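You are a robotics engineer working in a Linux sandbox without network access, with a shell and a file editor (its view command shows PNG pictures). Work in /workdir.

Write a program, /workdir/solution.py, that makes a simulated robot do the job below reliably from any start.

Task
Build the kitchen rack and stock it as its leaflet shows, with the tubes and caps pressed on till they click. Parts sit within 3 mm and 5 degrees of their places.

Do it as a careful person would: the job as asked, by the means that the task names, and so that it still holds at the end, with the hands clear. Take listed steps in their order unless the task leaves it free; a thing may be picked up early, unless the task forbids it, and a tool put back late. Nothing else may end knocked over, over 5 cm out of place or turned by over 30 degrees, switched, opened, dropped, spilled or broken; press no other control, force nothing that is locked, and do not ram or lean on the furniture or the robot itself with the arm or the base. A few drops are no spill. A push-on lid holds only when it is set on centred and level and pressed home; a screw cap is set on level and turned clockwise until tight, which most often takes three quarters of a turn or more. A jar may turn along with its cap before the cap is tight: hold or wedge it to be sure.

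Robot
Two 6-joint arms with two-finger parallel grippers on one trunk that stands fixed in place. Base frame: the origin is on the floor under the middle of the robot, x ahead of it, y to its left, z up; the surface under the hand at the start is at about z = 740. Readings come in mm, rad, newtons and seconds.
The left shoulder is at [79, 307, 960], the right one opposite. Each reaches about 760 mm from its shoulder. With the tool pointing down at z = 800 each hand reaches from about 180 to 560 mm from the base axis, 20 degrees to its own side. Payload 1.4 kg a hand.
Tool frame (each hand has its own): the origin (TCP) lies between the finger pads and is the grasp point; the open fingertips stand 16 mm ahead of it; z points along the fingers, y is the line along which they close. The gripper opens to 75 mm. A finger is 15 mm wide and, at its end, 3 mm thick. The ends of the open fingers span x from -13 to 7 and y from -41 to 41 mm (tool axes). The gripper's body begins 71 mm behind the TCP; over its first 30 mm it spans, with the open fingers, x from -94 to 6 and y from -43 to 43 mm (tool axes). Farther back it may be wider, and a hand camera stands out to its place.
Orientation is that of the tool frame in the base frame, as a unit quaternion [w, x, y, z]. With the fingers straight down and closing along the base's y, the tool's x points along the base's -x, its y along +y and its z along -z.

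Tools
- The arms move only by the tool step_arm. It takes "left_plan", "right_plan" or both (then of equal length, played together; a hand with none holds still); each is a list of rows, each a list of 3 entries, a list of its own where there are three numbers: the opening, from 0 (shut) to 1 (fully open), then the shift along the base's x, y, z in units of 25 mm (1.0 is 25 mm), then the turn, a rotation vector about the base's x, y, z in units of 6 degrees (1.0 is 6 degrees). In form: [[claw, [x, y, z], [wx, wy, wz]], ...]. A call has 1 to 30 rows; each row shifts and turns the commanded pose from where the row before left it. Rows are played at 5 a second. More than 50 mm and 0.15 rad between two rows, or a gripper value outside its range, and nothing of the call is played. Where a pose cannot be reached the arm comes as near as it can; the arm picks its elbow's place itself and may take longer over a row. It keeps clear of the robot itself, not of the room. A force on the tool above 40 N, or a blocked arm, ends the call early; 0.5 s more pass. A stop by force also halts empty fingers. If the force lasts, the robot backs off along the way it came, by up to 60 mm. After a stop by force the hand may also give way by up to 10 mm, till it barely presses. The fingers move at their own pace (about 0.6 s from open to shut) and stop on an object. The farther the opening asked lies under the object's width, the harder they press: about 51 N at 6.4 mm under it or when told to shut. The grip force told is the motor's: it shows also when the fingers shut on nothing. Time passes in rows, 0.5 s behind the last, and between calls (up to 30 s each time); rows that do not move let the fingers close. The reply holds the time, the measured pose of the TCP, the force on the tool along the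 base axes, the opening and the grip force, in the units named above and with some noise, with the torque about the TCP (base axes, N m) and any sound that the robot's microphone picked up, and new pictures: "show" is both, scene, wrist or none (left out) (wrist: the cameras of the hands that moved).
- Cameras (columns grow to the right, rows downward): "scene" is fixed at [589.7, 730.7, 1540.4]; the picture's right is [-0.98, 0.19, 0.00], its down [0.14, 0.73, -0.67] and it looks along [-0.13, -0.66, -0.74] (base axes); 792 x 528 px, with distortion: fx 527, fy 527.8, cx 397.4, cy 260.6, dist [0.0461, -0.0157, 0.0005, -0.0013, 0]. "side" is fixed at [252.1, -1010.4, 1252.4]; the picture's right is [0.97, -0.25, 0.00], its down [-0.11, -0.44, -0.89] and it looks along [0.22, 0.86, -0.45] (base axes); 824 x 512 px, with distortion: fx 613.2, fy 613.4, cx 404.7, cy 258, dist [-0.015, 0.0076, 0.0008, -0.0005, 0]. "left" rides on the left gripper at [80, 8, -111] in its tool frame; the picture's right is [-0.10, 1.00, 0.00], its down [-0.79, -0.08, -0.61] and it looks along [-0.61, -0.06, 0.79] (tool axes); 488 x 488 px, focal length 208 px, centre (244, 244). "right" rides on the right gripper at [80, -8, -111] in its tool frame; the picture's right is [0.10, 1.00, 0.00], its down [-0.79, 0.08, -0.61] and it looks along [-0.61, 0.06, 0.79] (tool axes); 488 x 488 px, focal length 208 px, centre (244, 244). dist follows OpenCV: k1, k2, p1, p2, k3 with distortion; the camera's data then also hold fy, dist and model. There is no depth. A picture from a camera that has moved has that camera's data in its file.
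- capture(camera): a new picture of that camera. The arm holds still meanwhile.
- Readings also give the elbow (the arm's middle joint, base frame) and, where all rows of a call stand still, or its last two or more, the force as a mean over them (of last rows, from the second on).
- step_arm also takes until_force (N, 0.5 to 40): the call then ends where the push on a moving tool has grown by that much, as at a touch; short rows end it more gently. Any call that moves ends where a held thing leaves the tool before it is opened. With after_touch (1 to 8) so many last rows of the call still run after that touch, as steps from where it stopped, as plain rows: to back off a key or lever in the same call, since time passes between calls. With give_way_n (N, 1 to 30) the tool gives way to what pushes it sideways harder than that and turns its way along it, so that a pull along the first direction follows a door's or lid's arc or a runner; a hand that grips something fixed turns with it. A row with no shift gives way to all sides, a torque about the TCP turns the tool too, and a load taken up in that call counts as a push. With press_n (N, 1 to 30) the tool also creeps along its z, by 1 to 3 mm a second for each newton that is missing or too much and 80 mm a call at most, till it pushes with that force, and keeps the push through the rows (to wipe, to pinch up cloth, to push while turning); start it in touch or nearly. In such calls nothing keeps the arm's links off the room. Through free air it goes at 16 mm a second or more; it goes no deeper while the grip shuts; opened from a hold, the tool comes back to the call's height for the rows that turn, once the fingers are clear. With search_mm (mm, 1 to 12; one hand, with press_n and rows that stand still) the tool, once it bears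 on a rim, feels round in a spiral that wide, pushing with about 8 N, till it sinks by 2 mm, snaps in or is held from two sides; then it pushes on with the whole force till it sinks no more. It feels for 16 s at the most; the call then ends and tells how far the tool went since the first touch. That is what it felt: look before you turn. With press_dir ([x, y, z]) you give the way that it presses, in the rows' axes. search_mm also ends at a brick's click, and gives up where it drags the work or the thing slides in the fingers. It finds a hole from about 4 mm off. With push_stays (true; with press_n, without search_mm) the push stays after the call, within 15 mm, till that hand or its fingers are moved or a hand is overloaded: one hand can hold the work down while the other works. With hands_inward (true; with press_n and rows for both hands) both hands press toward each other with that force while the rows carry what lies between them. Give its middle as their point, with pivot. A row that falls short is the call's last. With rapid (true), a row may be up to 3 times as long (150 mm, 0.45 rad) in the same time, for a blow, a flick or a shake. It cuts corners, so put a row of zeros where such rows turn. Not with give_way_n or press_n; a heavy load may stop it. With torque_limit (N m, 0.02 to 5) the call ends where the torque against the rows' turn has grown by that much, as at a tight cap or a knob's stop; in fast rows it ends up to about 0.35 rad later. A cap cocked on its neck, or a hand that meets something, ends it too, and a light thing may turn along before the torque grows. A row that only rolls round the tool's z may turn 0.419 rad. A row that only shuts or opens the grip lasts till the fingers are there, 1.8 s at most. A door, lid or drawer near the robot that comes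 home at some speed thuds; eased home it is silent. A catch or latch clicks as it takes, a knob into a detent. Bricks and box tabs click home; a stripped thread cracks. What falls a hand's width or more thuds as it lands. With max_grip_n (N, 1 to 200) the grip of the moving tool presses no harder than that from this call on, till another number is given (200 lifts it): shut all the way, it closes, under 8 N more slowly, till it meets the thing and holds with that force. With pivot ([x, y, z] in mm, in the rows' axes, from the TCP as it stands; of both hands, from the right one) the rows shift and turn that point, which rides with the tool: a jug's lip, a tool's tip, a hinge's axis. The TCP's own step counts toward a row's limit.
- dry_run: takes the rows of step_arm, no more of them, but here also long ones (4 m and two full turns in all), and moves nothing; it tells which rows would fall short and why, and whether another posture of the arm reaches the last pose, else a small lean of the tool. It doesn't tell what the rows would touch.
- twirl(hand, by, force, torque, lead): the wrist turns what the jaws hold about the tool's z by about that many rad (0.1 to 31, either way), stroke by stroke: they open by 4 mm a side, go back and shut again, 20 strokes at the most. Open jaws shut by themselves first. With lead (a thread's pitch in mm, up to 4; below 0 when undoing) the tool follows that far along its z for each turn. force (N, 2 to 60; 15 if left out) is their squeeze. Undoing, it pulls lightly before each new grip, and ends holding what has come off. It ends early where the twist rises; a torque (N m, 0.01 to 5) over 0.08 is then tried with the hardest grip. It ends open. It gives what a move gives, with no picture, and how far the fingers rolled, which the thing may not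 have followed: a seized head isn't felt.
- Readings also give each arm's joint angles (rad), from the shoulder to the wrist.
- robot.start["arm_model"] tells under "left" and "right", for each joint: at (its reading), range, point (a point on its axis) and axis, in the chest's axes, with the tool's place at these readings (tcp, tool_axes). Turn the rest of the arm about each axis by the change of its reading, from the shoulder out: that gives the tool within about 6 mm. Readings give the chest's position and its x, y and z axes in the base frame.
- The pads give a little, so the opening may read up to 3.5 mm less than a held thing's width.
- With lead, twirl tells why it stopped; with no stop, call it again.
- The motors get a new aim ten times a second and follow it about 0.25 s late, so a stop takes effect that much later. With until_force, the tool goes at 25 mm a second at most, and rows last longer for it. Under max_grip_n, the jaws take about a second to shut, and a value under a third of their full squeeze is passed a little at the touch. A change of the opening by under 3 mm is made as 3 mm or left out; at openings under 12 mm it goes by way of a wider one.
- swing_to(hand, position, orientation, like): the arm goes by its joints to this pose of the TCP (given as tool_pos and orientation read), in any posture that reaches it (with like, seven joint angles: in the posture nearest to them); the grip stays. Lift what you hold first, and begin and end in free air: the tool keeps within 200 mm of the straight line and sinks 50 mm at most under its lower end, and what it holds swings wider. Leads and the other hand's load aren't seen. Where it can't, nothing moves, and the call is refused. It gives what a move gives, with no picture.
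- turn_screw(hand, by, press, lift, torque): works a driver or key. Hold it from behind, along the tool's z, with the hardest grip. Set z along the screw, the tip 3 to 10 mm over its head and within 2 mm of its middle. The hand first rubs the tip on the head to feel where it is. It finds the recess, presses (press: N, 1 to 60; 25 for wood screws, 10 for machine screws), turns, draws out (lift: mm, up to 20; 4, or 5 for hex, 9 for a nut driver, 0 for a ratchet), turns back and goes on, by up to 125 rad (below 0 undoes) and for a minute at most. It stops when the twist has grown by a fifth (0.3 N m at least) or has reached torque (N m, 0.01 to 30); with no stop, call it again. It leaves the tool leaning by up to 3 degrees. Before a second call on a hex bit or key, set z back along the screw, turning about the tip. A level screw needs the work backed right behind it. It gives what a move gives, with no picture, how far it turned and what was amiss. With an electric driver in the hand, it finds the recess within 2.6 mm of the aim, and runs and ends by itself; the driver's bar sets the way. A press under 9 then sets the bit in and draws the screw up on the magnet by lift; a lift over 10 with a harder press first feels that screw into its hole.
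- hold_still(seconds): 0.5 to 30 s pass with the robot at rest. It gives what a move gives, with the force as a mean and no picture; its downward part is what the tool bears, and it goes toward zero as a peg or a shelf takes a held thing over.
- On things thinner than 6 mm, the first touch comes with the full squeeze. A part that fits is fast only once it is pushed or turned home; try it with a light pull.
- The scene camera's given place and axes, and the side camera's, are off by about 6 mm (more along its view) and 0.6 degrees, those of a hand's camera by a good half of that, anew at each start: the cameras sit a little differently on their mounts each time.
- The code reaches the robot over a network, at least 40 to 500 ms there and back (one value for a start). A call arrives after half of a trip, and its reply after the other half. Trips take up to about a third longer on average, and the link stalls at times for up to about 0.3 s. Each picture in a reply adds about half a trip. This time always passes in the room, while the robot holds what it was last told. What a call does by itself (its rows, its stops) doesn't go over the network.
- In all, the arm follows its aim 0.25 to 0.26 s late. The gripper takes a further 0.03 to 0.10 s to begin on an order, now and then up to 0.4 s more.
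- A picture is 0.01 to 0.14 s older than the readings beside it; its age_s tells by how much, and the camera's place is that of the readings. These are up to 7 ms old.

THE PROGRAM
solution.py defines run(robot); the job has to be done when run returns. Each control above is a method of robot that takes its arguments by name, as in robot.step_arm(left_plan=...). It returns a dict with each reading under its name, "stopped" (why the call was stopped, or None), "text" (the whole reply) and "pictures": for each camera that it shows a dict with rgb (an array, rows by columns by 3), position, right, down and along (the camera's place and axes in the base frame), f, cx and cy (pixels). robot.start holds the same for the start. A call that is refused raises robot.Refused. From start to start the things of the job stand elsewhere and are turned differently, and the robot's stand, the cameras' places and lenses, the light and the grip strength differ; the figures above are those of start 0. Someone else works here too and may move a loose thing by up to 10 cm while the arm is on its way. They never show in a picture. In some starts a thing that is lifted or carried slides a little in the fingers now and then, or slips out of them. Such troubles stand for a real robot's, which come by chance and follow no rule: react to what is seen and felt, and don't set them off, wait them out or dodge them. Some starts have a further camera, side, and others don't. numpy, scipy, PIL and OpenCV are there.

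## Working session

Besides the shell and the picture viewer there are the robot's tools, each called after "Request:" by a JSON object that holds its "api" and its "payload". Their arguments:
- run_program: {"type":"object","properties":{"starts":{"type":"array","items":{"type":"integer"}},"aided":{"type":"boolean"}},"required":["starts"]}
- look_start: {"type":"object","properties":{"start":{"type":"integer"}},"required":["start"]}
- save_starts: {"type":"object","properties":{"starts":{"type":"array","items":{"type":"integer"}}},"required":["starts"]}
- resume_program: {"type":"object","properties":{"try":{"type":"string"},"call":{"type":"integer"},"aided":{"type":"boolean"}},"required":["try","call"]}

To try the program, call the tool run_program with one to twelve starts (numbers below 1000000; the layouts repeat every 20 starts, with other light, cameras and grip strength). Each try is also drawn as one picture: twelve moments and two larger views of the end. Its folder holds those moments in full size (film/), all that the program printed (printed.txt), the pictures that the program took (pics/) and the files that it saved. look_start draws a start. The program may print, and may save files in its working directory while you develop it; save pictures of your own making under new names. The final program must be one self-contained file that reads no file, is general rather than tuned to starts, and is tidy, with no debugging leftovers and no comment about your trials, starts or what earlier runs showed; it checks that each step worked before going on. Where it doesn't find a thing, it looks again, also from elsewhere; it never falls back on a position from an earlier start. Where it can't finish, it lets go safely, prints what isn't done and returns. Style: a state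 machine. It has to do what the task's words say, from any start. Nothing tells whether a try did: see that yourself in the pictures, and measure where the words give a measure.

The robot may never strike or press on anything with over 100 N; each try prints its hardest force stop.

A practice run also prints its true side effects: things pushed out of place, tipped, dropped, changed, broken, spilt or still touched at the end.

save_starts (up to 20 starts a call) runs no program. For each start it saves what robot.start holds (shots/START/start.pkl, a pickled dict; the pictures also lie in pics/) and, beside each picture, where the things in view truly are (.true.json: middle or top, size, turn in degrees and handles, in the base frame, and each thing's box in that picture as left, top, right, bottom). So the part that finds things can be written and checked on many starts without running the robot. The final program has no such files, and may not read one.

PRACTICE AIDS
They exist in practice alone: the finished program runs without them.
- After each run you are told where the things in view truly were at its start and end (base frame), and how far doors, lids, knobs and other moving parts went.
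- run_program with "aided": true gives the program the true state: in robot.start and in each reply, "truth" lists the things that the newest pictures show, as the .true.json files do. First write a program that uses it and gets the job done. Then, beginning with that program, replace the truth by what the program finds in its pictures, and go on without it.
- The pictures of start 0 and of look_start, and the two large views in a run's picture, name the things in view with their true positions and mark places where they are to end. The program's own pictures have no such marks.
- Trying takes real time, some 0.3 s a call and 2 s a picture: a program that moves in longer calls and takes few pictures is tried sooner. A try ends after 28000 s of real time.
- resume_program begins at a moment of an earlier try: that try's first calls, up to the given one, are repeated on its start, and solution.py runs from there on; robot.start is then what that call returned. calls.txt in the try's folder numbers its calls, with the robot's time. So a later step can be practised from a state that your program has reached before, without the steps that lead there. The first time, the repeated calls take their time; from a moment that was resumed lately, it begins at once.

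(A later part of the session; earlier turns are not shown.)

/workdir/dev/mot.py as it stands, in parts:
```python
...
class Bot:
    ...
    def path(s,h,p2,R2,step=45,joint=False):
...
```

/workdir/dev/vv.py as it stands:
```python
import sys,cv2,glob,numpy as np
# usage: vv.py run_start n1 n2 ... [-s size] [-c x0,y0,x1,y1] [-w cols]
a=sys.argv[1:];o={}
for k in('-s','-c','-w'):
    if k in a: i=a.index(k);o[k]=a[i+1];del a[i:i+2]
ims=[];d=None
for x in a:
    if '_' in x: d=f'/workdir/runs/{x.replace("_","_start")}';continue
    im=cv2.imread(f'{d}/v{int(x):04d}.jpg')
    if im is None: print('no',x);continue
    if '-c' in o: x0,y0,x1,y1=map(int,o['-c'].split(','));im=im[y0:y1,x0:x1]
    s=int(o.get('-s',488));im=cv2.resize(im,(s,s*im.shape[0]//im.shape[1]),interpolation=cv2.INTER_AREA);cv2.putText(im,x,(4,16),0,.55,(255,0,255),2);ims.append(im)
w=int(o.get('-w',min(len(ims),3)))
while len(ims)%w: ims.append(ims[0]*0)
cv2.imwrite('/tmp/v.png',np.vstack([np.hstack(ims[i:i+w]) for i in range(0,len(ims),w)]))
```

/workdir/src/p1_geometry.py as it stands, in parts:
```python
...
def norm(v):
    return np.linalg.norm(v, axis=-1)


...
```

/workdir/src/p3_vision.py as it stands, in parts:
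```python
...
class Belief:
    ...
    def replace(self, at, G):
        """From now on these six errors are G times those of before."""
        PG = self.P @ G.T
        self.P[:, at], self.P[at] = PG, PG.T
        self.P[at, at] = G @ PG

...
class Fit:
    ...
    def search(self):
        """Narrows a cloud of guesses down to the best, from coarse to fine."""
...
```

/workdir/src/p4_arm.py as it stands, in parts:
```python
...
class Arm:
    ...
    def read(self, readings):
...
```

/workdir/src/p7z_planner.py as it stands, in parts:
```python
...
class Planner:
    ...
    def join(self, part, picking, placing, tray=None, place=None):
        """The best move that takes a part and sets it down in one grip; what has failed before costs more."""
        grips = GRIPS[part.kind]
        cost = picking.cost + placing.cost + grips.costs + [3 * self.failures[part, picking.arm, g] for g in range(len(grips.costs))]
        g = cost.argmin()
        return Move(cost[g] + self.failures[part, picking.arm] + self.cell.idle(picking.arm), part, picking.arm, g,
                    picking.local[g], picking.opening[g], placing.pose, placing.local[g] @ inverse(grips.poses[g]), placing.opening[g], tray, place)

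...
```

View /tmp/v.png

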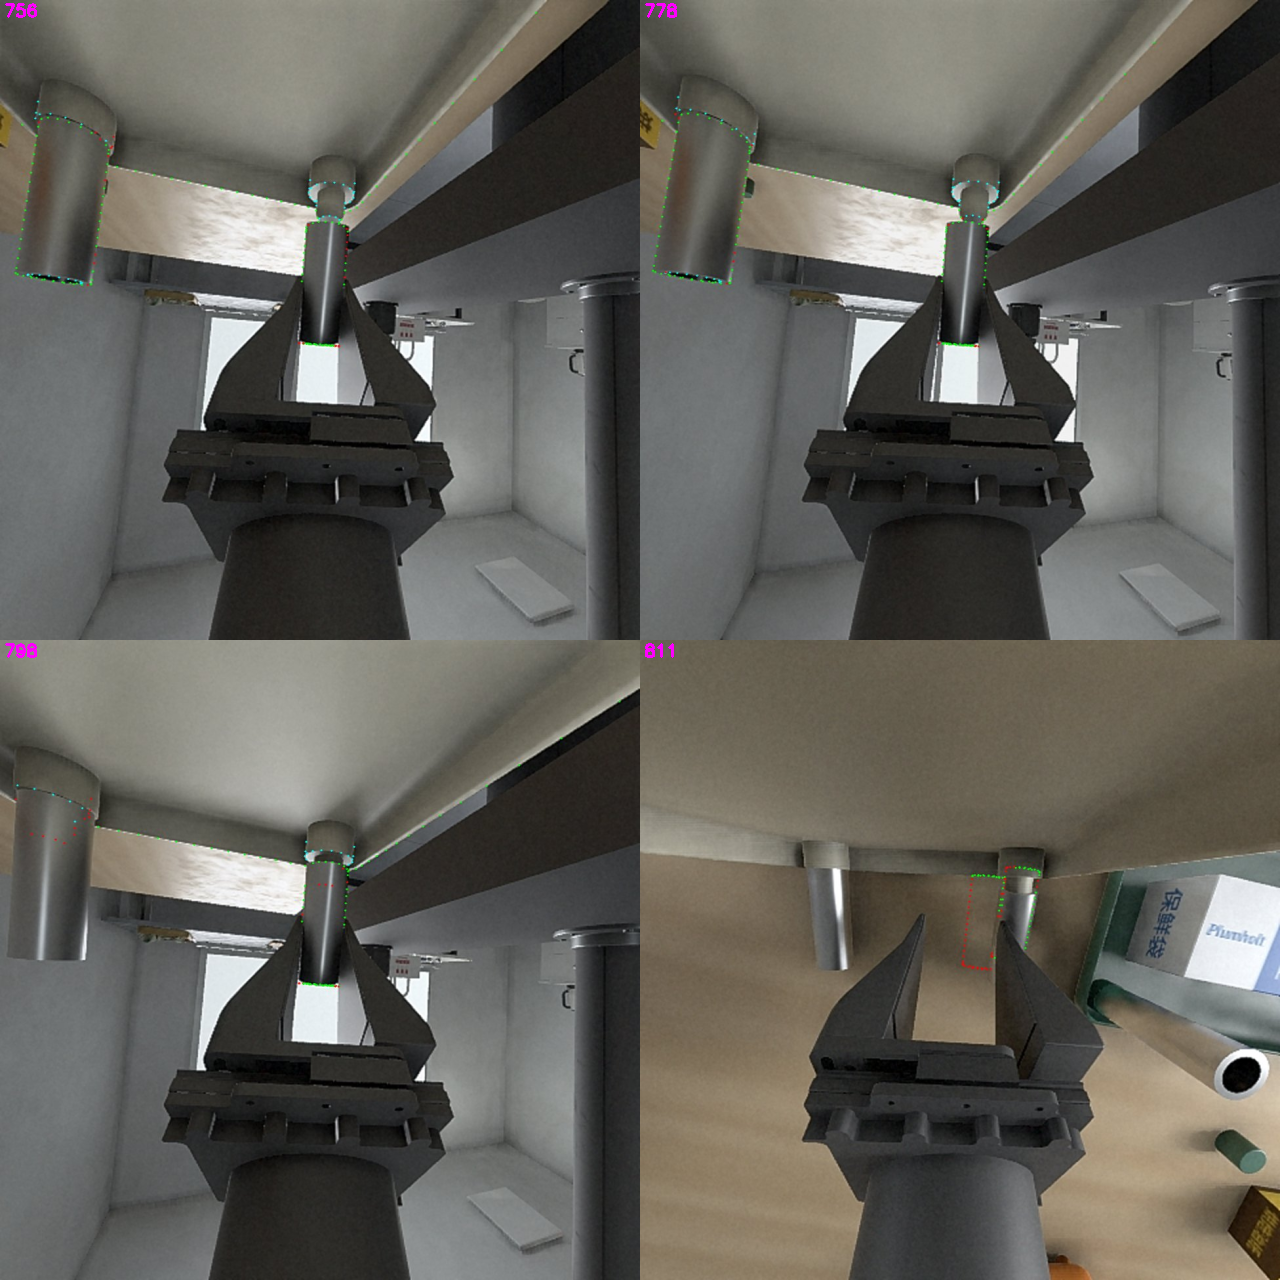

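```bash
cd /workdir/dev; cat pr4.py; OMP_NUM_THREADS=1 python3 pr4.py 048 | cut -c1-220 | head -40; grep -n "def bearing_down" -A22 ../src/p1_geometry.py
```

```text
import re,glob,sys,os,collections,numpy as np
C=collections.Counter()
for d in sorted(sum((glob.glob(f'/workdir/runs/{r}_start*') for r in sys.argv[1:]),[])):
    if not os.path.exists(d+'/log.txt'): continue
    L=open(d+'/log.txt').read().split('\n');kind=None
    for i,l in enumerate(L):
        m=re.match(r'== #(\d+) t\S+ take (.*) (left|right) cost.*\] (\D+) grip (\d+)',l)
        if m: kind,arm,tray,g=m.group(2,3,4,5)
        m=re.match(r'== #(\d+) t\S+ fit',l)
        if m and kind in('cap','short tube','long tube') and tray!='table':
            j=i+1
            while j<len(L) and not L[j].startswith('=='): j+=1
            A=[[]];num=lambda s:np.array(s.split(),float)
            for x in L[i+1:j]:
                if 'snap' in x: A[-1].append('snap')
                elif ' miss [' in x:
                    M,F=num(re.search(r'miss \[(.*?)\]',x)[1]),num(re.search(r'F\[(.*?)\]',x)[1])
                    if M[2]>23 and any(type(a)!=str and a[0]<15 for a in A[-1]): A.append([])
                    A[-1].append((M[2],F[2]))
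            out=[]
            for a in A:
                v=[x for x in a if type(x)!=str]
                if not v: continue
                out.append('ok' if 'snap' in a else 'top' if min(x[0] for x in v)>0 else f'hard{max(x[1] for x in v):.0f}')
            C[tuple(o[:4] for o in out)]+=1
            if any(o.startswith('hard') for o in out): print(d[-12:],m[1],kind,arm,g,*out)
print(C.most_common())
048_start144 835 cap left 7 top hard23
048_start151 229 long tube left 15 top top hard39
048_start151 440 long tube left 0 hard25
048_start151 495 long tube left 1 hard25
048_start151 757 short tube right 1 top top hard38
048_start151 850 short tube right 0 hard3
048_start151 911 short tube right 1 hard2
[(('ok',), 133), (('hard',), 4), (('top', 'ok'), 3), (('top', 'top', 'ok'), 3), (('top', 'top', 'hard'), 2), (('top', 'hard'), 1)]
151:def bearing_down(side, q, point, force):
152-    """The joint angles to command, so that the soft joints bear down with a force at a point of the tool."""
153-    signs, links = (-side, 1, 1, 1, side, side), link_frames(side, q)
154-    at = links[-1][..., :3, :3] @ point + links[-1][..., :3, 3]
155-    lift = [s * np.cross(T[..., :3, k], at - T[..., :3, 3])[..., 2] for T, k, s in zip(links, (2, 1, 1, 1, 0, 2), signs)]
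156-    return q - np.stack(lift, -1) * force / JOINT_STIFFNESS
157-
158-
159-def aimed(azimuth, tilt, roll=0.0):
160-    """Tool turned from straight down: leaning by tilt toward azimuth, then about its closing normal."""
161-    return spin(2, azimuth) @ spin(0, roll) @ spin(1, -np.asarray(tilt, float)) @ FINGERS_DOWN
162-
163-
```

```bash
cd /workdir/dev; cat > pr5.py <<'E'
import re,glob,sys,os,collections,numpy as np
def presses(d):
    L=open(d+'/log.txt').read().split('\n');kind=None
    for i,l in enumerate(L):
        m=re.match(r'== #(\d+) t\S+ take (.*) (left|right) cost.* to \[(.*?)\] (\D+) grip (\d+).*-> z (\[.*?\])',l)
        if m: kind,arm,to,tray,g,z=m.group(2,3,4,5,6,7)
        m=re.match(r'== #(\d+) t\S+ fit',l)
        if m and kind in('cap','short tube','long tube') and tray!='table':
            j=i+1
            while j<len(L) and not L[j].startswith('=='): j+=1
            A=[];num=lambda s:np.array(s.split(),float);snap=None
            for x in L[i+1:j]:
                if 'snap' in x and snap is None: snap=len(A)
                elif ' miss [' in x:
                    mm=re.search(r'miss \[(.*?)\] \[(.*?)\] lead \[(.*?)\] F\[(.*?)\]',x);A.append([num(mm[k]) for k in(1,2,3,4)])
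            yield dict(n=m[1],kind=kind,arm=arm,g=int(g),z=eval(z),to=num(to),A=np.array(A),snap=snap)
if __name__=='__main__':
  for d in sorted(sum((glob.glob(f'/workdir/runs/{r}*') for r in sys.argv[1:]),[])):
    o=[]
    for p in presses(d):
        A=p['A'];k=p['snap'] if p['snap'] is not None else A[:,3,2].argmax();k=min(k,len(A)-1)
        o.append(f"{p['kind'][0]}{p['g']}{p['arm'][0]}:{'' if p['snap'] is not None else 'X'}{A[max(k-1,0),3,2]:.0f}-{A[k,3,2]:.0f}/{A[k,0,2]:.0f}")
    print(d[-7:].replace('tart',''),' '.join(o))
E
python3 pr5.py 048 047 | cut -c1-260
```

```text
112 l0l:22-26/-7 l0l:23-25/-9 l14l:19-22/-4 l0l:16-20/-4 s15l:15-18/-5 s15r:8-15/-4 s14r:21-24/-6 s2r:23-26/-8 c4r:3-13/-1 c4l:11-15/-3 c6l:12-16/-2 c4r:21-22/-8
115 l14r:13-17/-6 l14l:19-23/-7 l0l:9-15/-5 l8r:16-18/-7 s15r:18-21/-6 s13r:23-25/-6 s15r:16-20/-6 s15l:10-16/-4 c4r:10-16/-3 c4r:24-26/-11 c5l:8-13/-5 c6l:23-23/-14
117 l0l:16-19/-6 l15l:8-14/-3 l15l:21-25/-5 l13l:17-20/-4 s13l:13-18/-7 s2r:16-20/-6 s14r:21-24/-7 s2r:11-14/-4 c4l:8-14/-3 c4l:14-18/-4 c4l:20-21/-3 c4l:9-12/-1
118 l15l:24-28/-8 l14l:24-26/-8 l14l:15-19/-5 l0l:9-14/-5 s15r:10-16/-4 s2r:16-19/-6 s14r:11-14/-2 s15r:9-16/-3 c4r:7-13/-1 c4l:18-20/-9 c4l:10-15/-2 c6r:20-24/-8
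119 l0l:13-19/-5 l15l:17-22/-5 l0l:12-19/-3 l15l:20-24/-5 s15r:25-26/-8 s1r:20-24/-10 s14r:15-20/-4 s14r:17-22/-6 c4r:10-16/-3 c4l:11-15/-4 c4l:21-21/-5 c4l:18-19/-2
120 l14l:18-22/-4 l1l:21-24/-6 l13l:12-18/-2 l14l:21-26/-4 s15r:9-16/-3 s14r:9-14/-4 s1r:13-19/-8 s1r:23-23/-18 c4r:13-16/-3 c4l:17-20/-4 c5l:11-15/-1 c7r:10-15/-5
123 l15r:23-28/-6 l15l:10-16/-2 l15l:17-21/-7 l8l:26-31/-20 s14l:11-16/-5 s14r:14-18/-4 s15r:10-16/-2 s15r:24-28/-5 c4r:14-18/-4 c7r:24-27/-10 c4l:24-24/-10 c7l:13-18/-7
126 l0l:10-14/-4 l15l:11-15/-3 l14l:17-21/-4 l15l:10-15/-2 s15l:20-22/-7 s13l:14-19/-5 s13r:8-15/-3 s14r:9-15/-4 c5r:16-20/-9 c4l:16-20/-5 c3l:23-25/-8 c6l:20-21/-9
129 l0l:14-15/-3 l15l:16-19/-4 l4l:15-21/-3 l0l:9-13/-3 s14l:10-16/-4 s14l:11-17/-4 s15r:22-26/-10 s14r:25-26/-10 c4r:18-20/-5 c4l:21-21/-8 c4l:17-19/-4 c0l:18-20/-3
133 l0l:17-20/-4 l15l:16-20/-2 l8l:20-23/-10 l15r:16-20/-4 s14r:21-24/-5 s1l:22-22/-9 s15r:14-16/-2 s2l:19-21/-4 c4r:20-23/-6 c4r:9-13/-2 c4l:9-11/-2 c8l:15-19/-8
134 l0l:17-21/-5 l14l:21-23/-7 l14r:14-15/-5 l4l:10-15/-4 s15r:15-19/-6 s14r:25-27/-7 s15r:20-20/-7 s14r:16-20/-5 c4r:25-24/-12 c4r:15-18/-3 c4l:10-14/-3 c8l:10-17/-5
136 l15l:22-24/-8 l1l:13-18/-6 l8l:23-25/-7 l8l:8-14/-4 s15r:21-24/-8 s2r:20-24/-9 s14r:22-26/-9 s2r:14-17/-5 c4r:24-24/-11 c4l:21-23/-9 c4l:9-18/-2 c6l:23-25/-12
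141 l15l:15-19/-6 l0l:17-17/-3 l15l:20-22/-3 l14l:14-17/-5 s15l:17-22/-7 s2l:16-18/-6 s15r:16-19/-4 s15r:20-24/-6 c4l:11-16/-2 c4l:21-24/-7 c4l:25-28/-8 c7r:10-15/-4
142 l15l:10-15/-4 l0l:11-17/-4 l15l:22-26/-5 l15l:10-13/-2 s15l:14-19/-5 s15r:9-17/-4 s14r:16-19/-3 s2r:25-26/-8 c4r:8-14/-2 c7l:8-14/-3 c7l:16-19/-2 c6r:34-39/-4
144 l14r:14-18/-6 l14r:14-18/-8 l15l:19-23/-8 l2l:11-14/-3 s15r:10-14/-4 s15r:14-18/-7 s13r:21-24/-6 s2r:10-15/-3 c5r:12-17/-4 c4r:14-18/-2 c3r:24-27/-7 c7l:X21-23/-16 c6l:24-25/-18
145 l14r:22-24/-5 l0l:17-18/-5 l0l:20-22/-8 l14l:15-19/-5 s14r:24-26/-7 s15r:8-15/-4 s14r:16-21/-4 s2r:22-24/-11 c3r:24-27/-10 c4r:23-26/-12 c4l:24-27/-10 c4r:18-21/-5
147 l15l:15-18/-5 l15l:17-20/-4 l0r:11-11/-3 l15l:14-17/-3 s13l:18-23/-8 s2r:10-17/-4 s12l:18-20/-6 s14r:11-16/-3 c5r:5-12/-2 c5l:9-14/-3 c4r:24-25/-9 c7r:6-12/-3
148 l0l:13-18/-4 l2l:22-24/-8 l14l:24-25/-8 l17l:15-18/-5 s2l:16-18/-5 s15r:16-18/-5 s14r:10-16/-3 s2r:20-22/-5 c4r:8-14/-1 c4l:22-24/-12 c4l:7-11/-2 c4r:11-17/-1
150 l14l:27-28/-7 l14l:21-22/-7 l14l:19-23/-11 l0l:14-18/-10 s14l:8-14/-6 s15r:15-16/-5 s14r:16-21/-5 s2r:18-23/-6 c5r:10-12/-2 c4l:11-15/-7 c5l:14-18/-4 c6l:9-14/-5
151 l15l:X35-39/-5 l0l:24-26/-12 l14l:10-15/-4 l8l:25-26/-17 l0l:X25-25/-19 l1l:X24-25/-18 l3l:24-27/-20 s14l:16-19/-6 s14r:21-23/-8 s14r:17-19/-4 s1r:X36-38/-5 s0r:X2-3/2 s1r:X0-2/10
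152 l15l:10-16/-3 l14l:13-18/-3 l0l:14-20/-7 l15l:10-15/-2 s15l:19-23/-7 s15r:9-16/-4 s15r:15-18/-4 s2r:8-14/-3 c4r:10-18/-3 c4l:13-15/-4 c5l:9-15/-2 c4r:22-27/-8
155 l0r:21-24/-5 l0l:15-19/-5 l4l:14-18/-7 l0l:23-26/-10 s15r:20-22/-9 s14r:8-12/-4 s15r:18-22/-6 s14r:20-22/-7 c4r:11-14/-4 c5r:12-16/-5 c4r:23-26/-11 c7l:18-21/-8
157 l15l:10-16/-4 l14l:11-17/-4 l0l:16-20/-5 l1l:25-26/-5 s13l:19-22/-8 s2r:13-16/-6 s14r:22-25/-8 s2r:14-20/-5 c4l:16-18/-3 c4l:13-16/-3 c4l:8-10/-1 c4l:24-26/-8
159 l0l:16-20/-4 l14l:20-19/-4 l0l:24-25/-4 l1l:20-24/-8 s15r:23-25/-8 s14r:8-14/-3 s2r:18-20/-5 s2r:5-11/-4 c4l:8-15/-3 c5l:9-17/-4 c4l:15-17/-2 c4l:11-15/-1
```

```bash
cd /workdir/dev; L=../runs/048_start151/log.txt; grep -A1 "long tube does not click" $L | cut -c1-330; awk '/^== #5[0-9][0-9] .* take long/{f=1} f&&/^== .* choose/{exit} f' $L | sed -E 's/ +/ /g' | cut -c1-150 | tail -16;  OMP_NUM_THREADS=1 python3 vv.py 048_151 258 279 439 455 -s 640 -w 2
```

```text
fit: the long tube does not click
  look #279 l long tub q0.97 n53 s0.6 [ 0.1 -0.  -0. ][ 0.  0. -0.] T[12  9  1]t11/178 | base q0.86 n100 s4.0 [-2.4  1.6 -8.2][-0.4 -0.5 -0.2] T[ 9  1 -7]y1t0/1
--
fit: the long tube does not click
  look #455 l long tub q0.66 n27 s0.4 [0.1 0.  0. ][ 0. -0.  0.] T[11  4 -1]t1/0 | base q0.76 n68 s4.7 [-0.6  1.2 -8.4][ 0.2  0.2 -0.1] T[ 9  4 -5]y1t0/0
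--
fit: the long tube does not click
  look #510 l long tub q0.69 n34 s0.4 [-0.1  0.  -0. ][-0.   0.2  0. ] T[10  2 -1]t0/0 | base q0.62 n44 s4.5 [ 3.7  3.2 -8.8][-1.   0.7  1. ] T[14 -1 -4]y-0t0/1
 #549 t1010.9 miss [-2.9 1.8 14.4] [ 0.6 1. -0.1] lead [ 2.6 -1.5 -3.5] F[ 1.7 -1.6 1.2] w20.8 g52.6
 #550 t1012.1 miss [-0.4 0. 11.8] [-0.3 -0. 0. ] lead [ 2.8 -1.6 -3. ] F[ 1.9 -2. 0.5] w20.8 g52.4
 #551 t1013.4 miss [ 1.2 -1.5 12.1] [-0.3 -0. -0.1] lead [ 1.7 -0.1 -6.4] F[-9. 6.9 3. ] w20.8 g52.6
 #552 t1014.7 miss [0.3 0.7 4.5] [ 0.2 -0. 0.1] lead [ 2.3 -0.1 -5.6] F[ 0.9 -0.8 1.6] w20.8 g52.6
 #553 t1016.0 miss [0.6 0.8 2.3] [ 0.2 -0.1 0.2] lead [ 2.5 0. -5.9] F[-6.5 5.7 2.6] w20.8 g52.2
 #555 t1017.6 miss [-0.2 1. -2.5] [ 0. -0.2 -0.1] lead [ -0.1 12.2 -26.9] F[ 2.4 -0.9 10.2] w20.8 g52.7
 #556 t1019.1 miss [-1.9 2.4 -5.7] [ 0.2 0.2 -0.4] lead [ -3. 21.3 -43. ] F[ 1.8 -1.3 16.5] w20.8 g52.3
 #557 t1020.6 miss [-2.9 3.9 -9.1] [ 0.6 0.5 -0.2] lead [ -4.8 28.6 -52.8] F[ 1.7 -1.2 19.3] w20.8 g52.2
 #558 t1022.0 miss [ -3.4 4.6 -11.3] [ 1.1 0.9 -0.2] lead [ -7.9 37.3 -63.8] F[-2.3 2. 23.7] w20.8 g52.9
 #559 t1023.5 miss [ -4. 5.7 -15.8] [ 1.5 1.1 -0. ] lead [ -8.6 44.8 -69.1] F[ 2.2 -1.8 24.5] w20.8 g52.2
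 !! #560 t1025.0 snap
 #560 t1025.0 miss [ -3.7 6.8 -20. ] [2.4 1.7 0.5] lead [-12.6 51.6 -74.8] F[ 2.5 -3.3 27.1] w20.8 g52.1
 #561 t1026.7 miss [ 1.1 1.3 -1.3] [ 0.3 -0.2 0.5] lead [ 1.3 -0.6 -4.1] F[-5.5 4.2 1.2] w20.8 g51.9
== #561 t1026.7 release 
 #562 t1028.1 miss [2.6 0.3 0.4] [-0. -0.8 0.3] lead [-1.1 -0.3 -4.9] F[-7. 5.4 1.7] w39.8 g0.0
 look #564 l base q0.83 n40 s1.4 [ 0.2 -1.2 0.3][ 0.3 0. -0.4] | long tub q0.65 n49 s1.8 [-1. -0.1 0.6][ 0.1 -0.1 0.1] | long tub q0.70 n48 s2.3 [-1.2
no 439[ WARN:0@0.044] global loadsave.cpp:275 findDecoder imread_('/workdir/runs/048_start151/v0439.jpg'): can't open/read file: check file path/integrity
```

View /tmp/v.png

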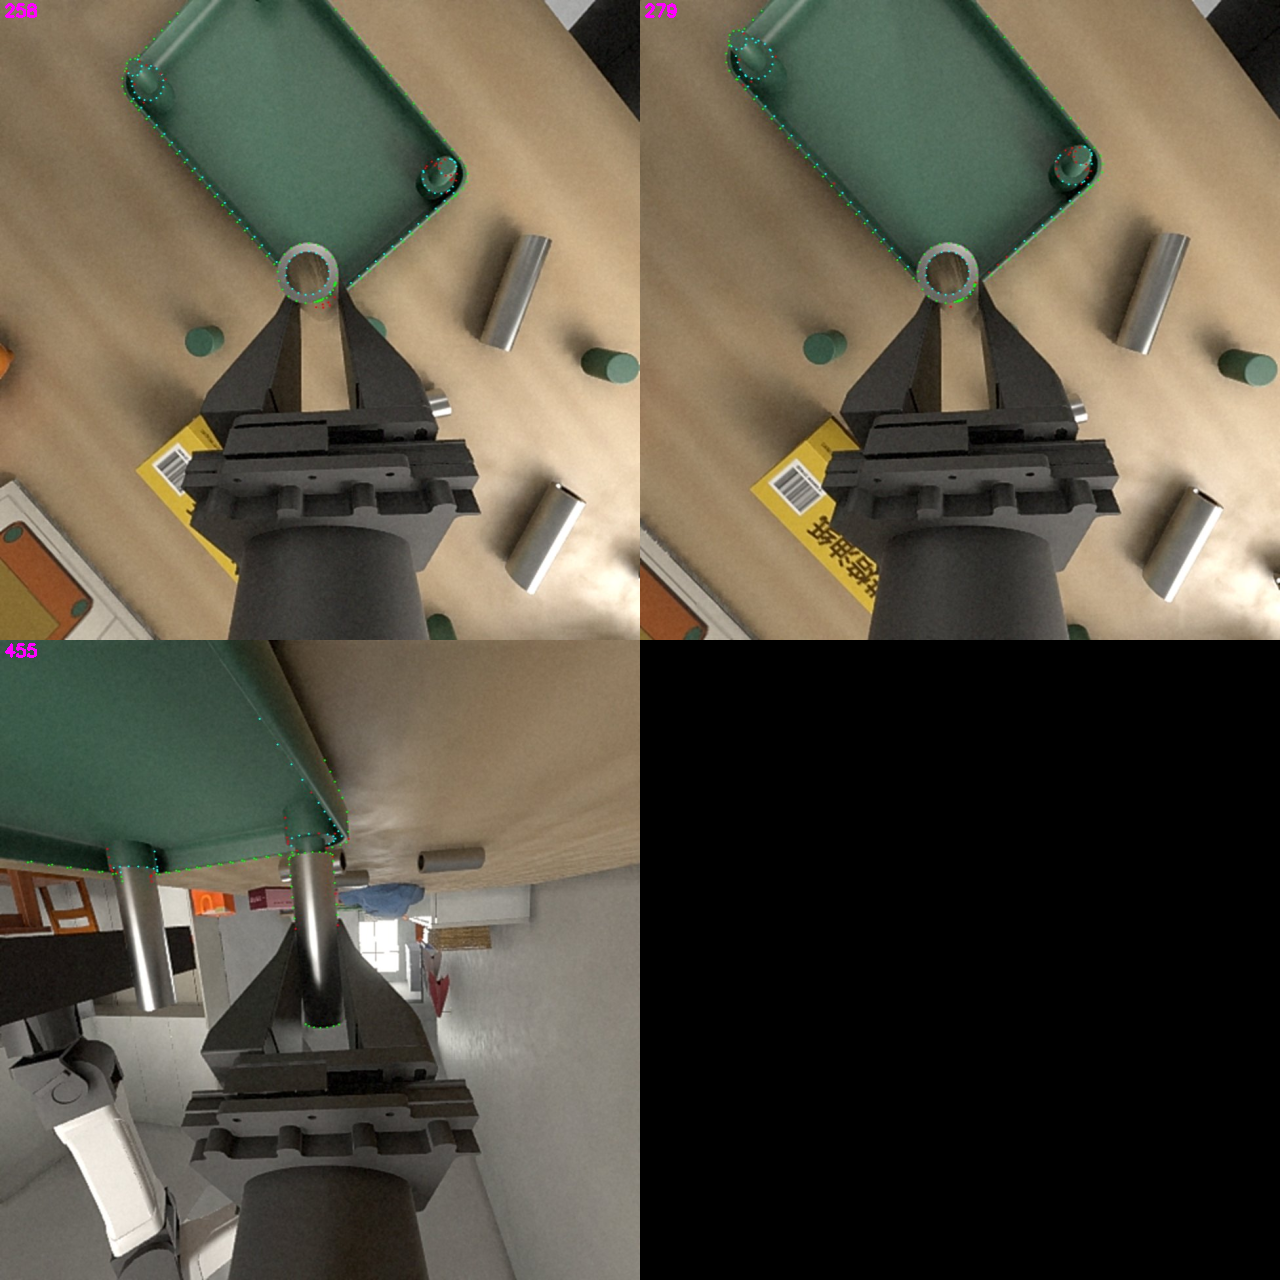

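```bash
cd /workdir/dev; cat > /tmp/t2.py <<'E'
import sys; sys.path.insert(0,'/workdir/dev')
from pr5 import *
R=[];lat=[]
for d in sorted(sum((glob.glob(f'/workdir/runs/{r}*') for r in ('036','039','047','048')),[])):
    for p in presses(d):
        A=p['A']
        if not len(A): continue
        lead=np.linalg.norm(A[:,2],axis=1)
        # first push: jump in lead while low
        ks=[k for k in range(1,len(A)) if A[k-1,0,2]<7 and lead[k]-lead[k-1]>5 and A[k,0,2]<A[k-1,0,2]-.5 and A[k,3,2]>A[k-1,3,2]+2.5 and lead[k]>13]
        if not ks: continue
        k=ks[0];R.append((A[k-1,0,2],A[k-1,3,2]-A[0,3,2],np.linalg.norm(A[k-1,0,:2]),p['snap'] is not None,d[-12:],p['n'],p['kind'],p['g']))
        e=p['snap'] if p['snap'] is not None else len(A)-1
        lat.append(np.linalg.norm(A[k:e+1,0,:2],axis=1).max() if e>=k else 0)
X=np.array([r[:3] for r in R]);print(len(R));print(np.percentile(X,[1,10,50,90,97,99,100],axis=0).round(1));print(np.percentile(lat,[50,90,97,99,100]).round(1))
for r,l in zip(R,lat):
    if r[0]>4 or r[1]>6 or not r[3] or l>9: print(np.round(r[:3],1),*r[3:],round(l))
E
python3 /tmp/t2.py; grep -n "PEG_TOP\b.*=\|TUBE_RADIUS.*=\|PEG_RADIUS.*=" ../src/p2_shapes.py | head -5; grep -n -B3 -A12 "!!.*force" ../runs/048_start142/log.txt | cut -c1-160 | head -24
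```

```text
557
[[-0.4 -1.5  0.1]
 [ 1.1 -0.1  0.3]
 [ 2.1  1.   0.7]
 [ 3.   4.1  1.7]
 [ 3.6  9.   2.9]
 [ 4.3 11.7  5. ]
 [ 5.7 26.4 11.9]]
[ 2.5  6.2  8.4 10.9 13.5]
[ 0.9 24.4  6.2] False 036_start116 262 long tube 0 13
[ 0.3 22.3  5.1] True 036_start116 657 short tube 2 13
[-0.3  7.9  0.4] True 036_start116 967 cap 4 1
[ 0.9 10.   1.1] True /036_start84 634 cap 4 6
[-0.3 10.3  0.8] True /036_start87 674 cap 4 1
[ 3.  22.3 11.9] True /036_start87 703 cap 7 10
[-0.6  7.   0.7] True /036_start89 642 cap 4 1
[ 1.3 26.4  7.1] True /036_start92 261 long tube 0 12
[ 0.  10.1  0.8] True /036_start92 773 cap 4 2
[ 4.1 22.3  4.8] False /036_start93 499 short tube 2 9
[-0.3  6.9  1. ] True /036_start93 769 cap 4 2
[2.8 0.1 4.1] True /036_start93 836 cap 8 9
[ 0.5 10.8  1.4] True /036_start97 658 cap 4 3
[1.5 4.1 4.2] False 039_start100 425 short tube 15 14
[ 0.9 11.8  1.3] True 039_start104 642 cap 4 2
[-0.4 11.3  0.2] True 039_start107 592 cap 4 5
[-2.4  8.9  0.2] True 039_start108 647 cap 4 2
[-0.5 10.8  0.4] True 039_start108 713 cap 4 5
[2.1 0.4 2.3] True 039_start110 231 long tube 0 11
[5.  2.3 0.3] True 039_start110 655 cap 7 10
[3.4 0.  5.2] False 039_start111 230 long tube 15 11
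[ 4.9 -1.2  1.5] True 039_start111 487 long tube 0 5
[0.6 7.  2.4] True 039_start114 578 cap 4 3
[ 0.2 11.7  0.2] True 047_start112 750 cap 4 5
[4.7 0.5 0.4] True 047_start115 187 long tube 14 1
[1.  8.9 1.1] True 047_start117 593 cap 4 4
[0.  7.7 0.9] True 047_start118 580 cap 4 1
[4.1 0.4 0.9] True 047_start119 402 short tube 15 5
[0.4 8.7 0.6] True 047_start119 717 cap 4 3
[4.3 1.7 3.2] True 047_start120 412 short tube 1 6
[1.1 6.4 0.8] True 047_start126 718 cap 3 5
[0.2 7.3 0.4] True 047_start129 661 cap 0 3
[-0.3  7.9  0.4] True 047_start133 777 cap 4 2
[ 4.2 -0.6  1.7] True 047_start136 223 long tube 1 5
[0.9 7.3 0.6] True 047_start136 726 cap 4 2
[0.7 7.5 0.9] True 048_start141 774 cap 4 6
[ 1.9 -1.1  2.4] False 048_start144 835 cap 7 8
[-0.3  8.6  0.4] True 048_start145 658 cap 3 5
[ 1.1 10.8  0.6] True 048_start145 805 cap 4 4
[ 0.2 10.4  0.4] True 048_start147 667 cap 4 5
[1.4 6.5 0.8] True 048_start148 221 long tube 2 5
[0.7 9.5 0.9] True 048_start148 735 cap 4 1
[2.9 3.4 1.1] True 048_start150 128 long tube 14 10
[1.8 0.6 2.6] False 048_start151 229 long tube 15 7
[1.8 0.8 0.7] True 048_start151 318 long tube 0 9
[1.5 1.5 0.5] False 048_start151 440 long tube 0 10
[2.3 0.7 0.1] False 048_start151 495 long tube 1 8
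[5.7 7.2 5.3] False 048_start151 757 short tube 1 12
[4.4 3.  1.3] True 048_start152 255 long tube 0 4
[4.3 2.3 0.7] True 048_start157 345 short tube 2 3
[0.8 7.6 1.1] True 048_start157 626 cap 4 6
[ 4.9 -0.8  1.4] True 048_start159 521 short tube 2 4
[1.3 8.5 2.5] True 048_start159 753 cap 4 3
[0.5 9.3 1.3] True 048_start159 784 cap 4 2
5:PEG_RADIUS, PEG_TOP, COLLAR_RADIUS = 7.6, 32.0, 12.0
7:TUBE_RADIUS, TUBE_BORE = 11.0, 8.0
178:                 [(0, 0, *[TUBE_RADIUS] * 3, *ends)], lattice([0], [0], np.linspace(ends[0] + 9, ends[1] - 9, 7), TUBE_RADIUS), shiny=True)
569-    #787 t1522.5 miss [  1.5  -7.8 -11.3] [-2.8  0.  -1. ] lead [ -4.5 -51.1 -43.1] F[-1.7  0.7 30.1] w22.7 g51.9
570-    #788 t1524.1 miss [  2.3  -8.1 -11.5] [-3.  -0.1 -1. ] lead [ -6.7 -56.6 -46.2] F[-1.8  1.8 34.2] w22.7 g51.6
571-   ?? #789 stopped in row 4 (right hand): the force on the tool passed its limit at 40 N (the readings are from after the stop); the commanded pose is now t
572:   !! #789 t1525.8 stopped in row 4 (right hand): the force on the tool passed its limit at 40 N (the readings are from after the stop); the commanded pose 
573-    #789 t1525.8 miss [ 1.9 -2.8 -3.6] [-0.8 -0.6 -0.2] lead [0. 0. 0.] F[-0.7  2.2 38.7] w22.7 g52.0
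574-    #790 t1527.6 miss [ 0.8  0.1 -2.8] [-0.1  0.1  0.1] lead [ 1.6 -0.6 -1.2] F[-3.1 -6.5 14.2] w22.7 g52.0
575-== #790 t1527.6 release 
576-    #791 t1529.2 miss [ 5.4 -1.8 -8.8] [-1.3 -0.7 -0.5] lead [-2.1  0.8  4.9] F[ 0.4 -1.3  5.3] w41.6 g0.0
577-  look #793 r orange s q0.75 n70 s2.9 [-2.1 -0.4 -1.2][-0.1 -0.2 -1.6] T[-17  -3  -2]y-0t0/0 | beige sh q0.71 n18 s2.2 [ 0.5 -0.7 -0.3][ 0.1 -0.   0. ] T[-1
578-== #793 t1532.2 choose 
579-== #793 t1532.2 take yellow box right cost -3.0 from [ 391.8 -567.6  739.9] to [374.3  41.1 929.9] orange shelf grip 15 at [ 0.  0. 26.] open 75.0/75.0 z [0
580-  look #796 r yellow b q0.90 n60 s1.2 f0.63 v0.80 [-1.7  0.7 -0.5][-0.  -0.3  0.3] T[-20   4   0]y0t0/0
581-  look #798 r yellow b q0.88 n73 s1.2 f0.61 v0.97 [ 0.4 -0.1 -0.4][-0.  -0.2 -0.2] T[-20   4   0]y0t0/0
582-    #801 t1551.7  lead [ 0.5  1.4 -1.7] F[-1.6  1.1  0.8] w54.8 g12.9
583-  look #803 r yellow b q0.85 n70 s1.1 [ 1.2  0.  -0.3][0.1 0.  0.2] T[-20   5   0]y-1t1/0
584-== #803 t1555.1 bring 
```

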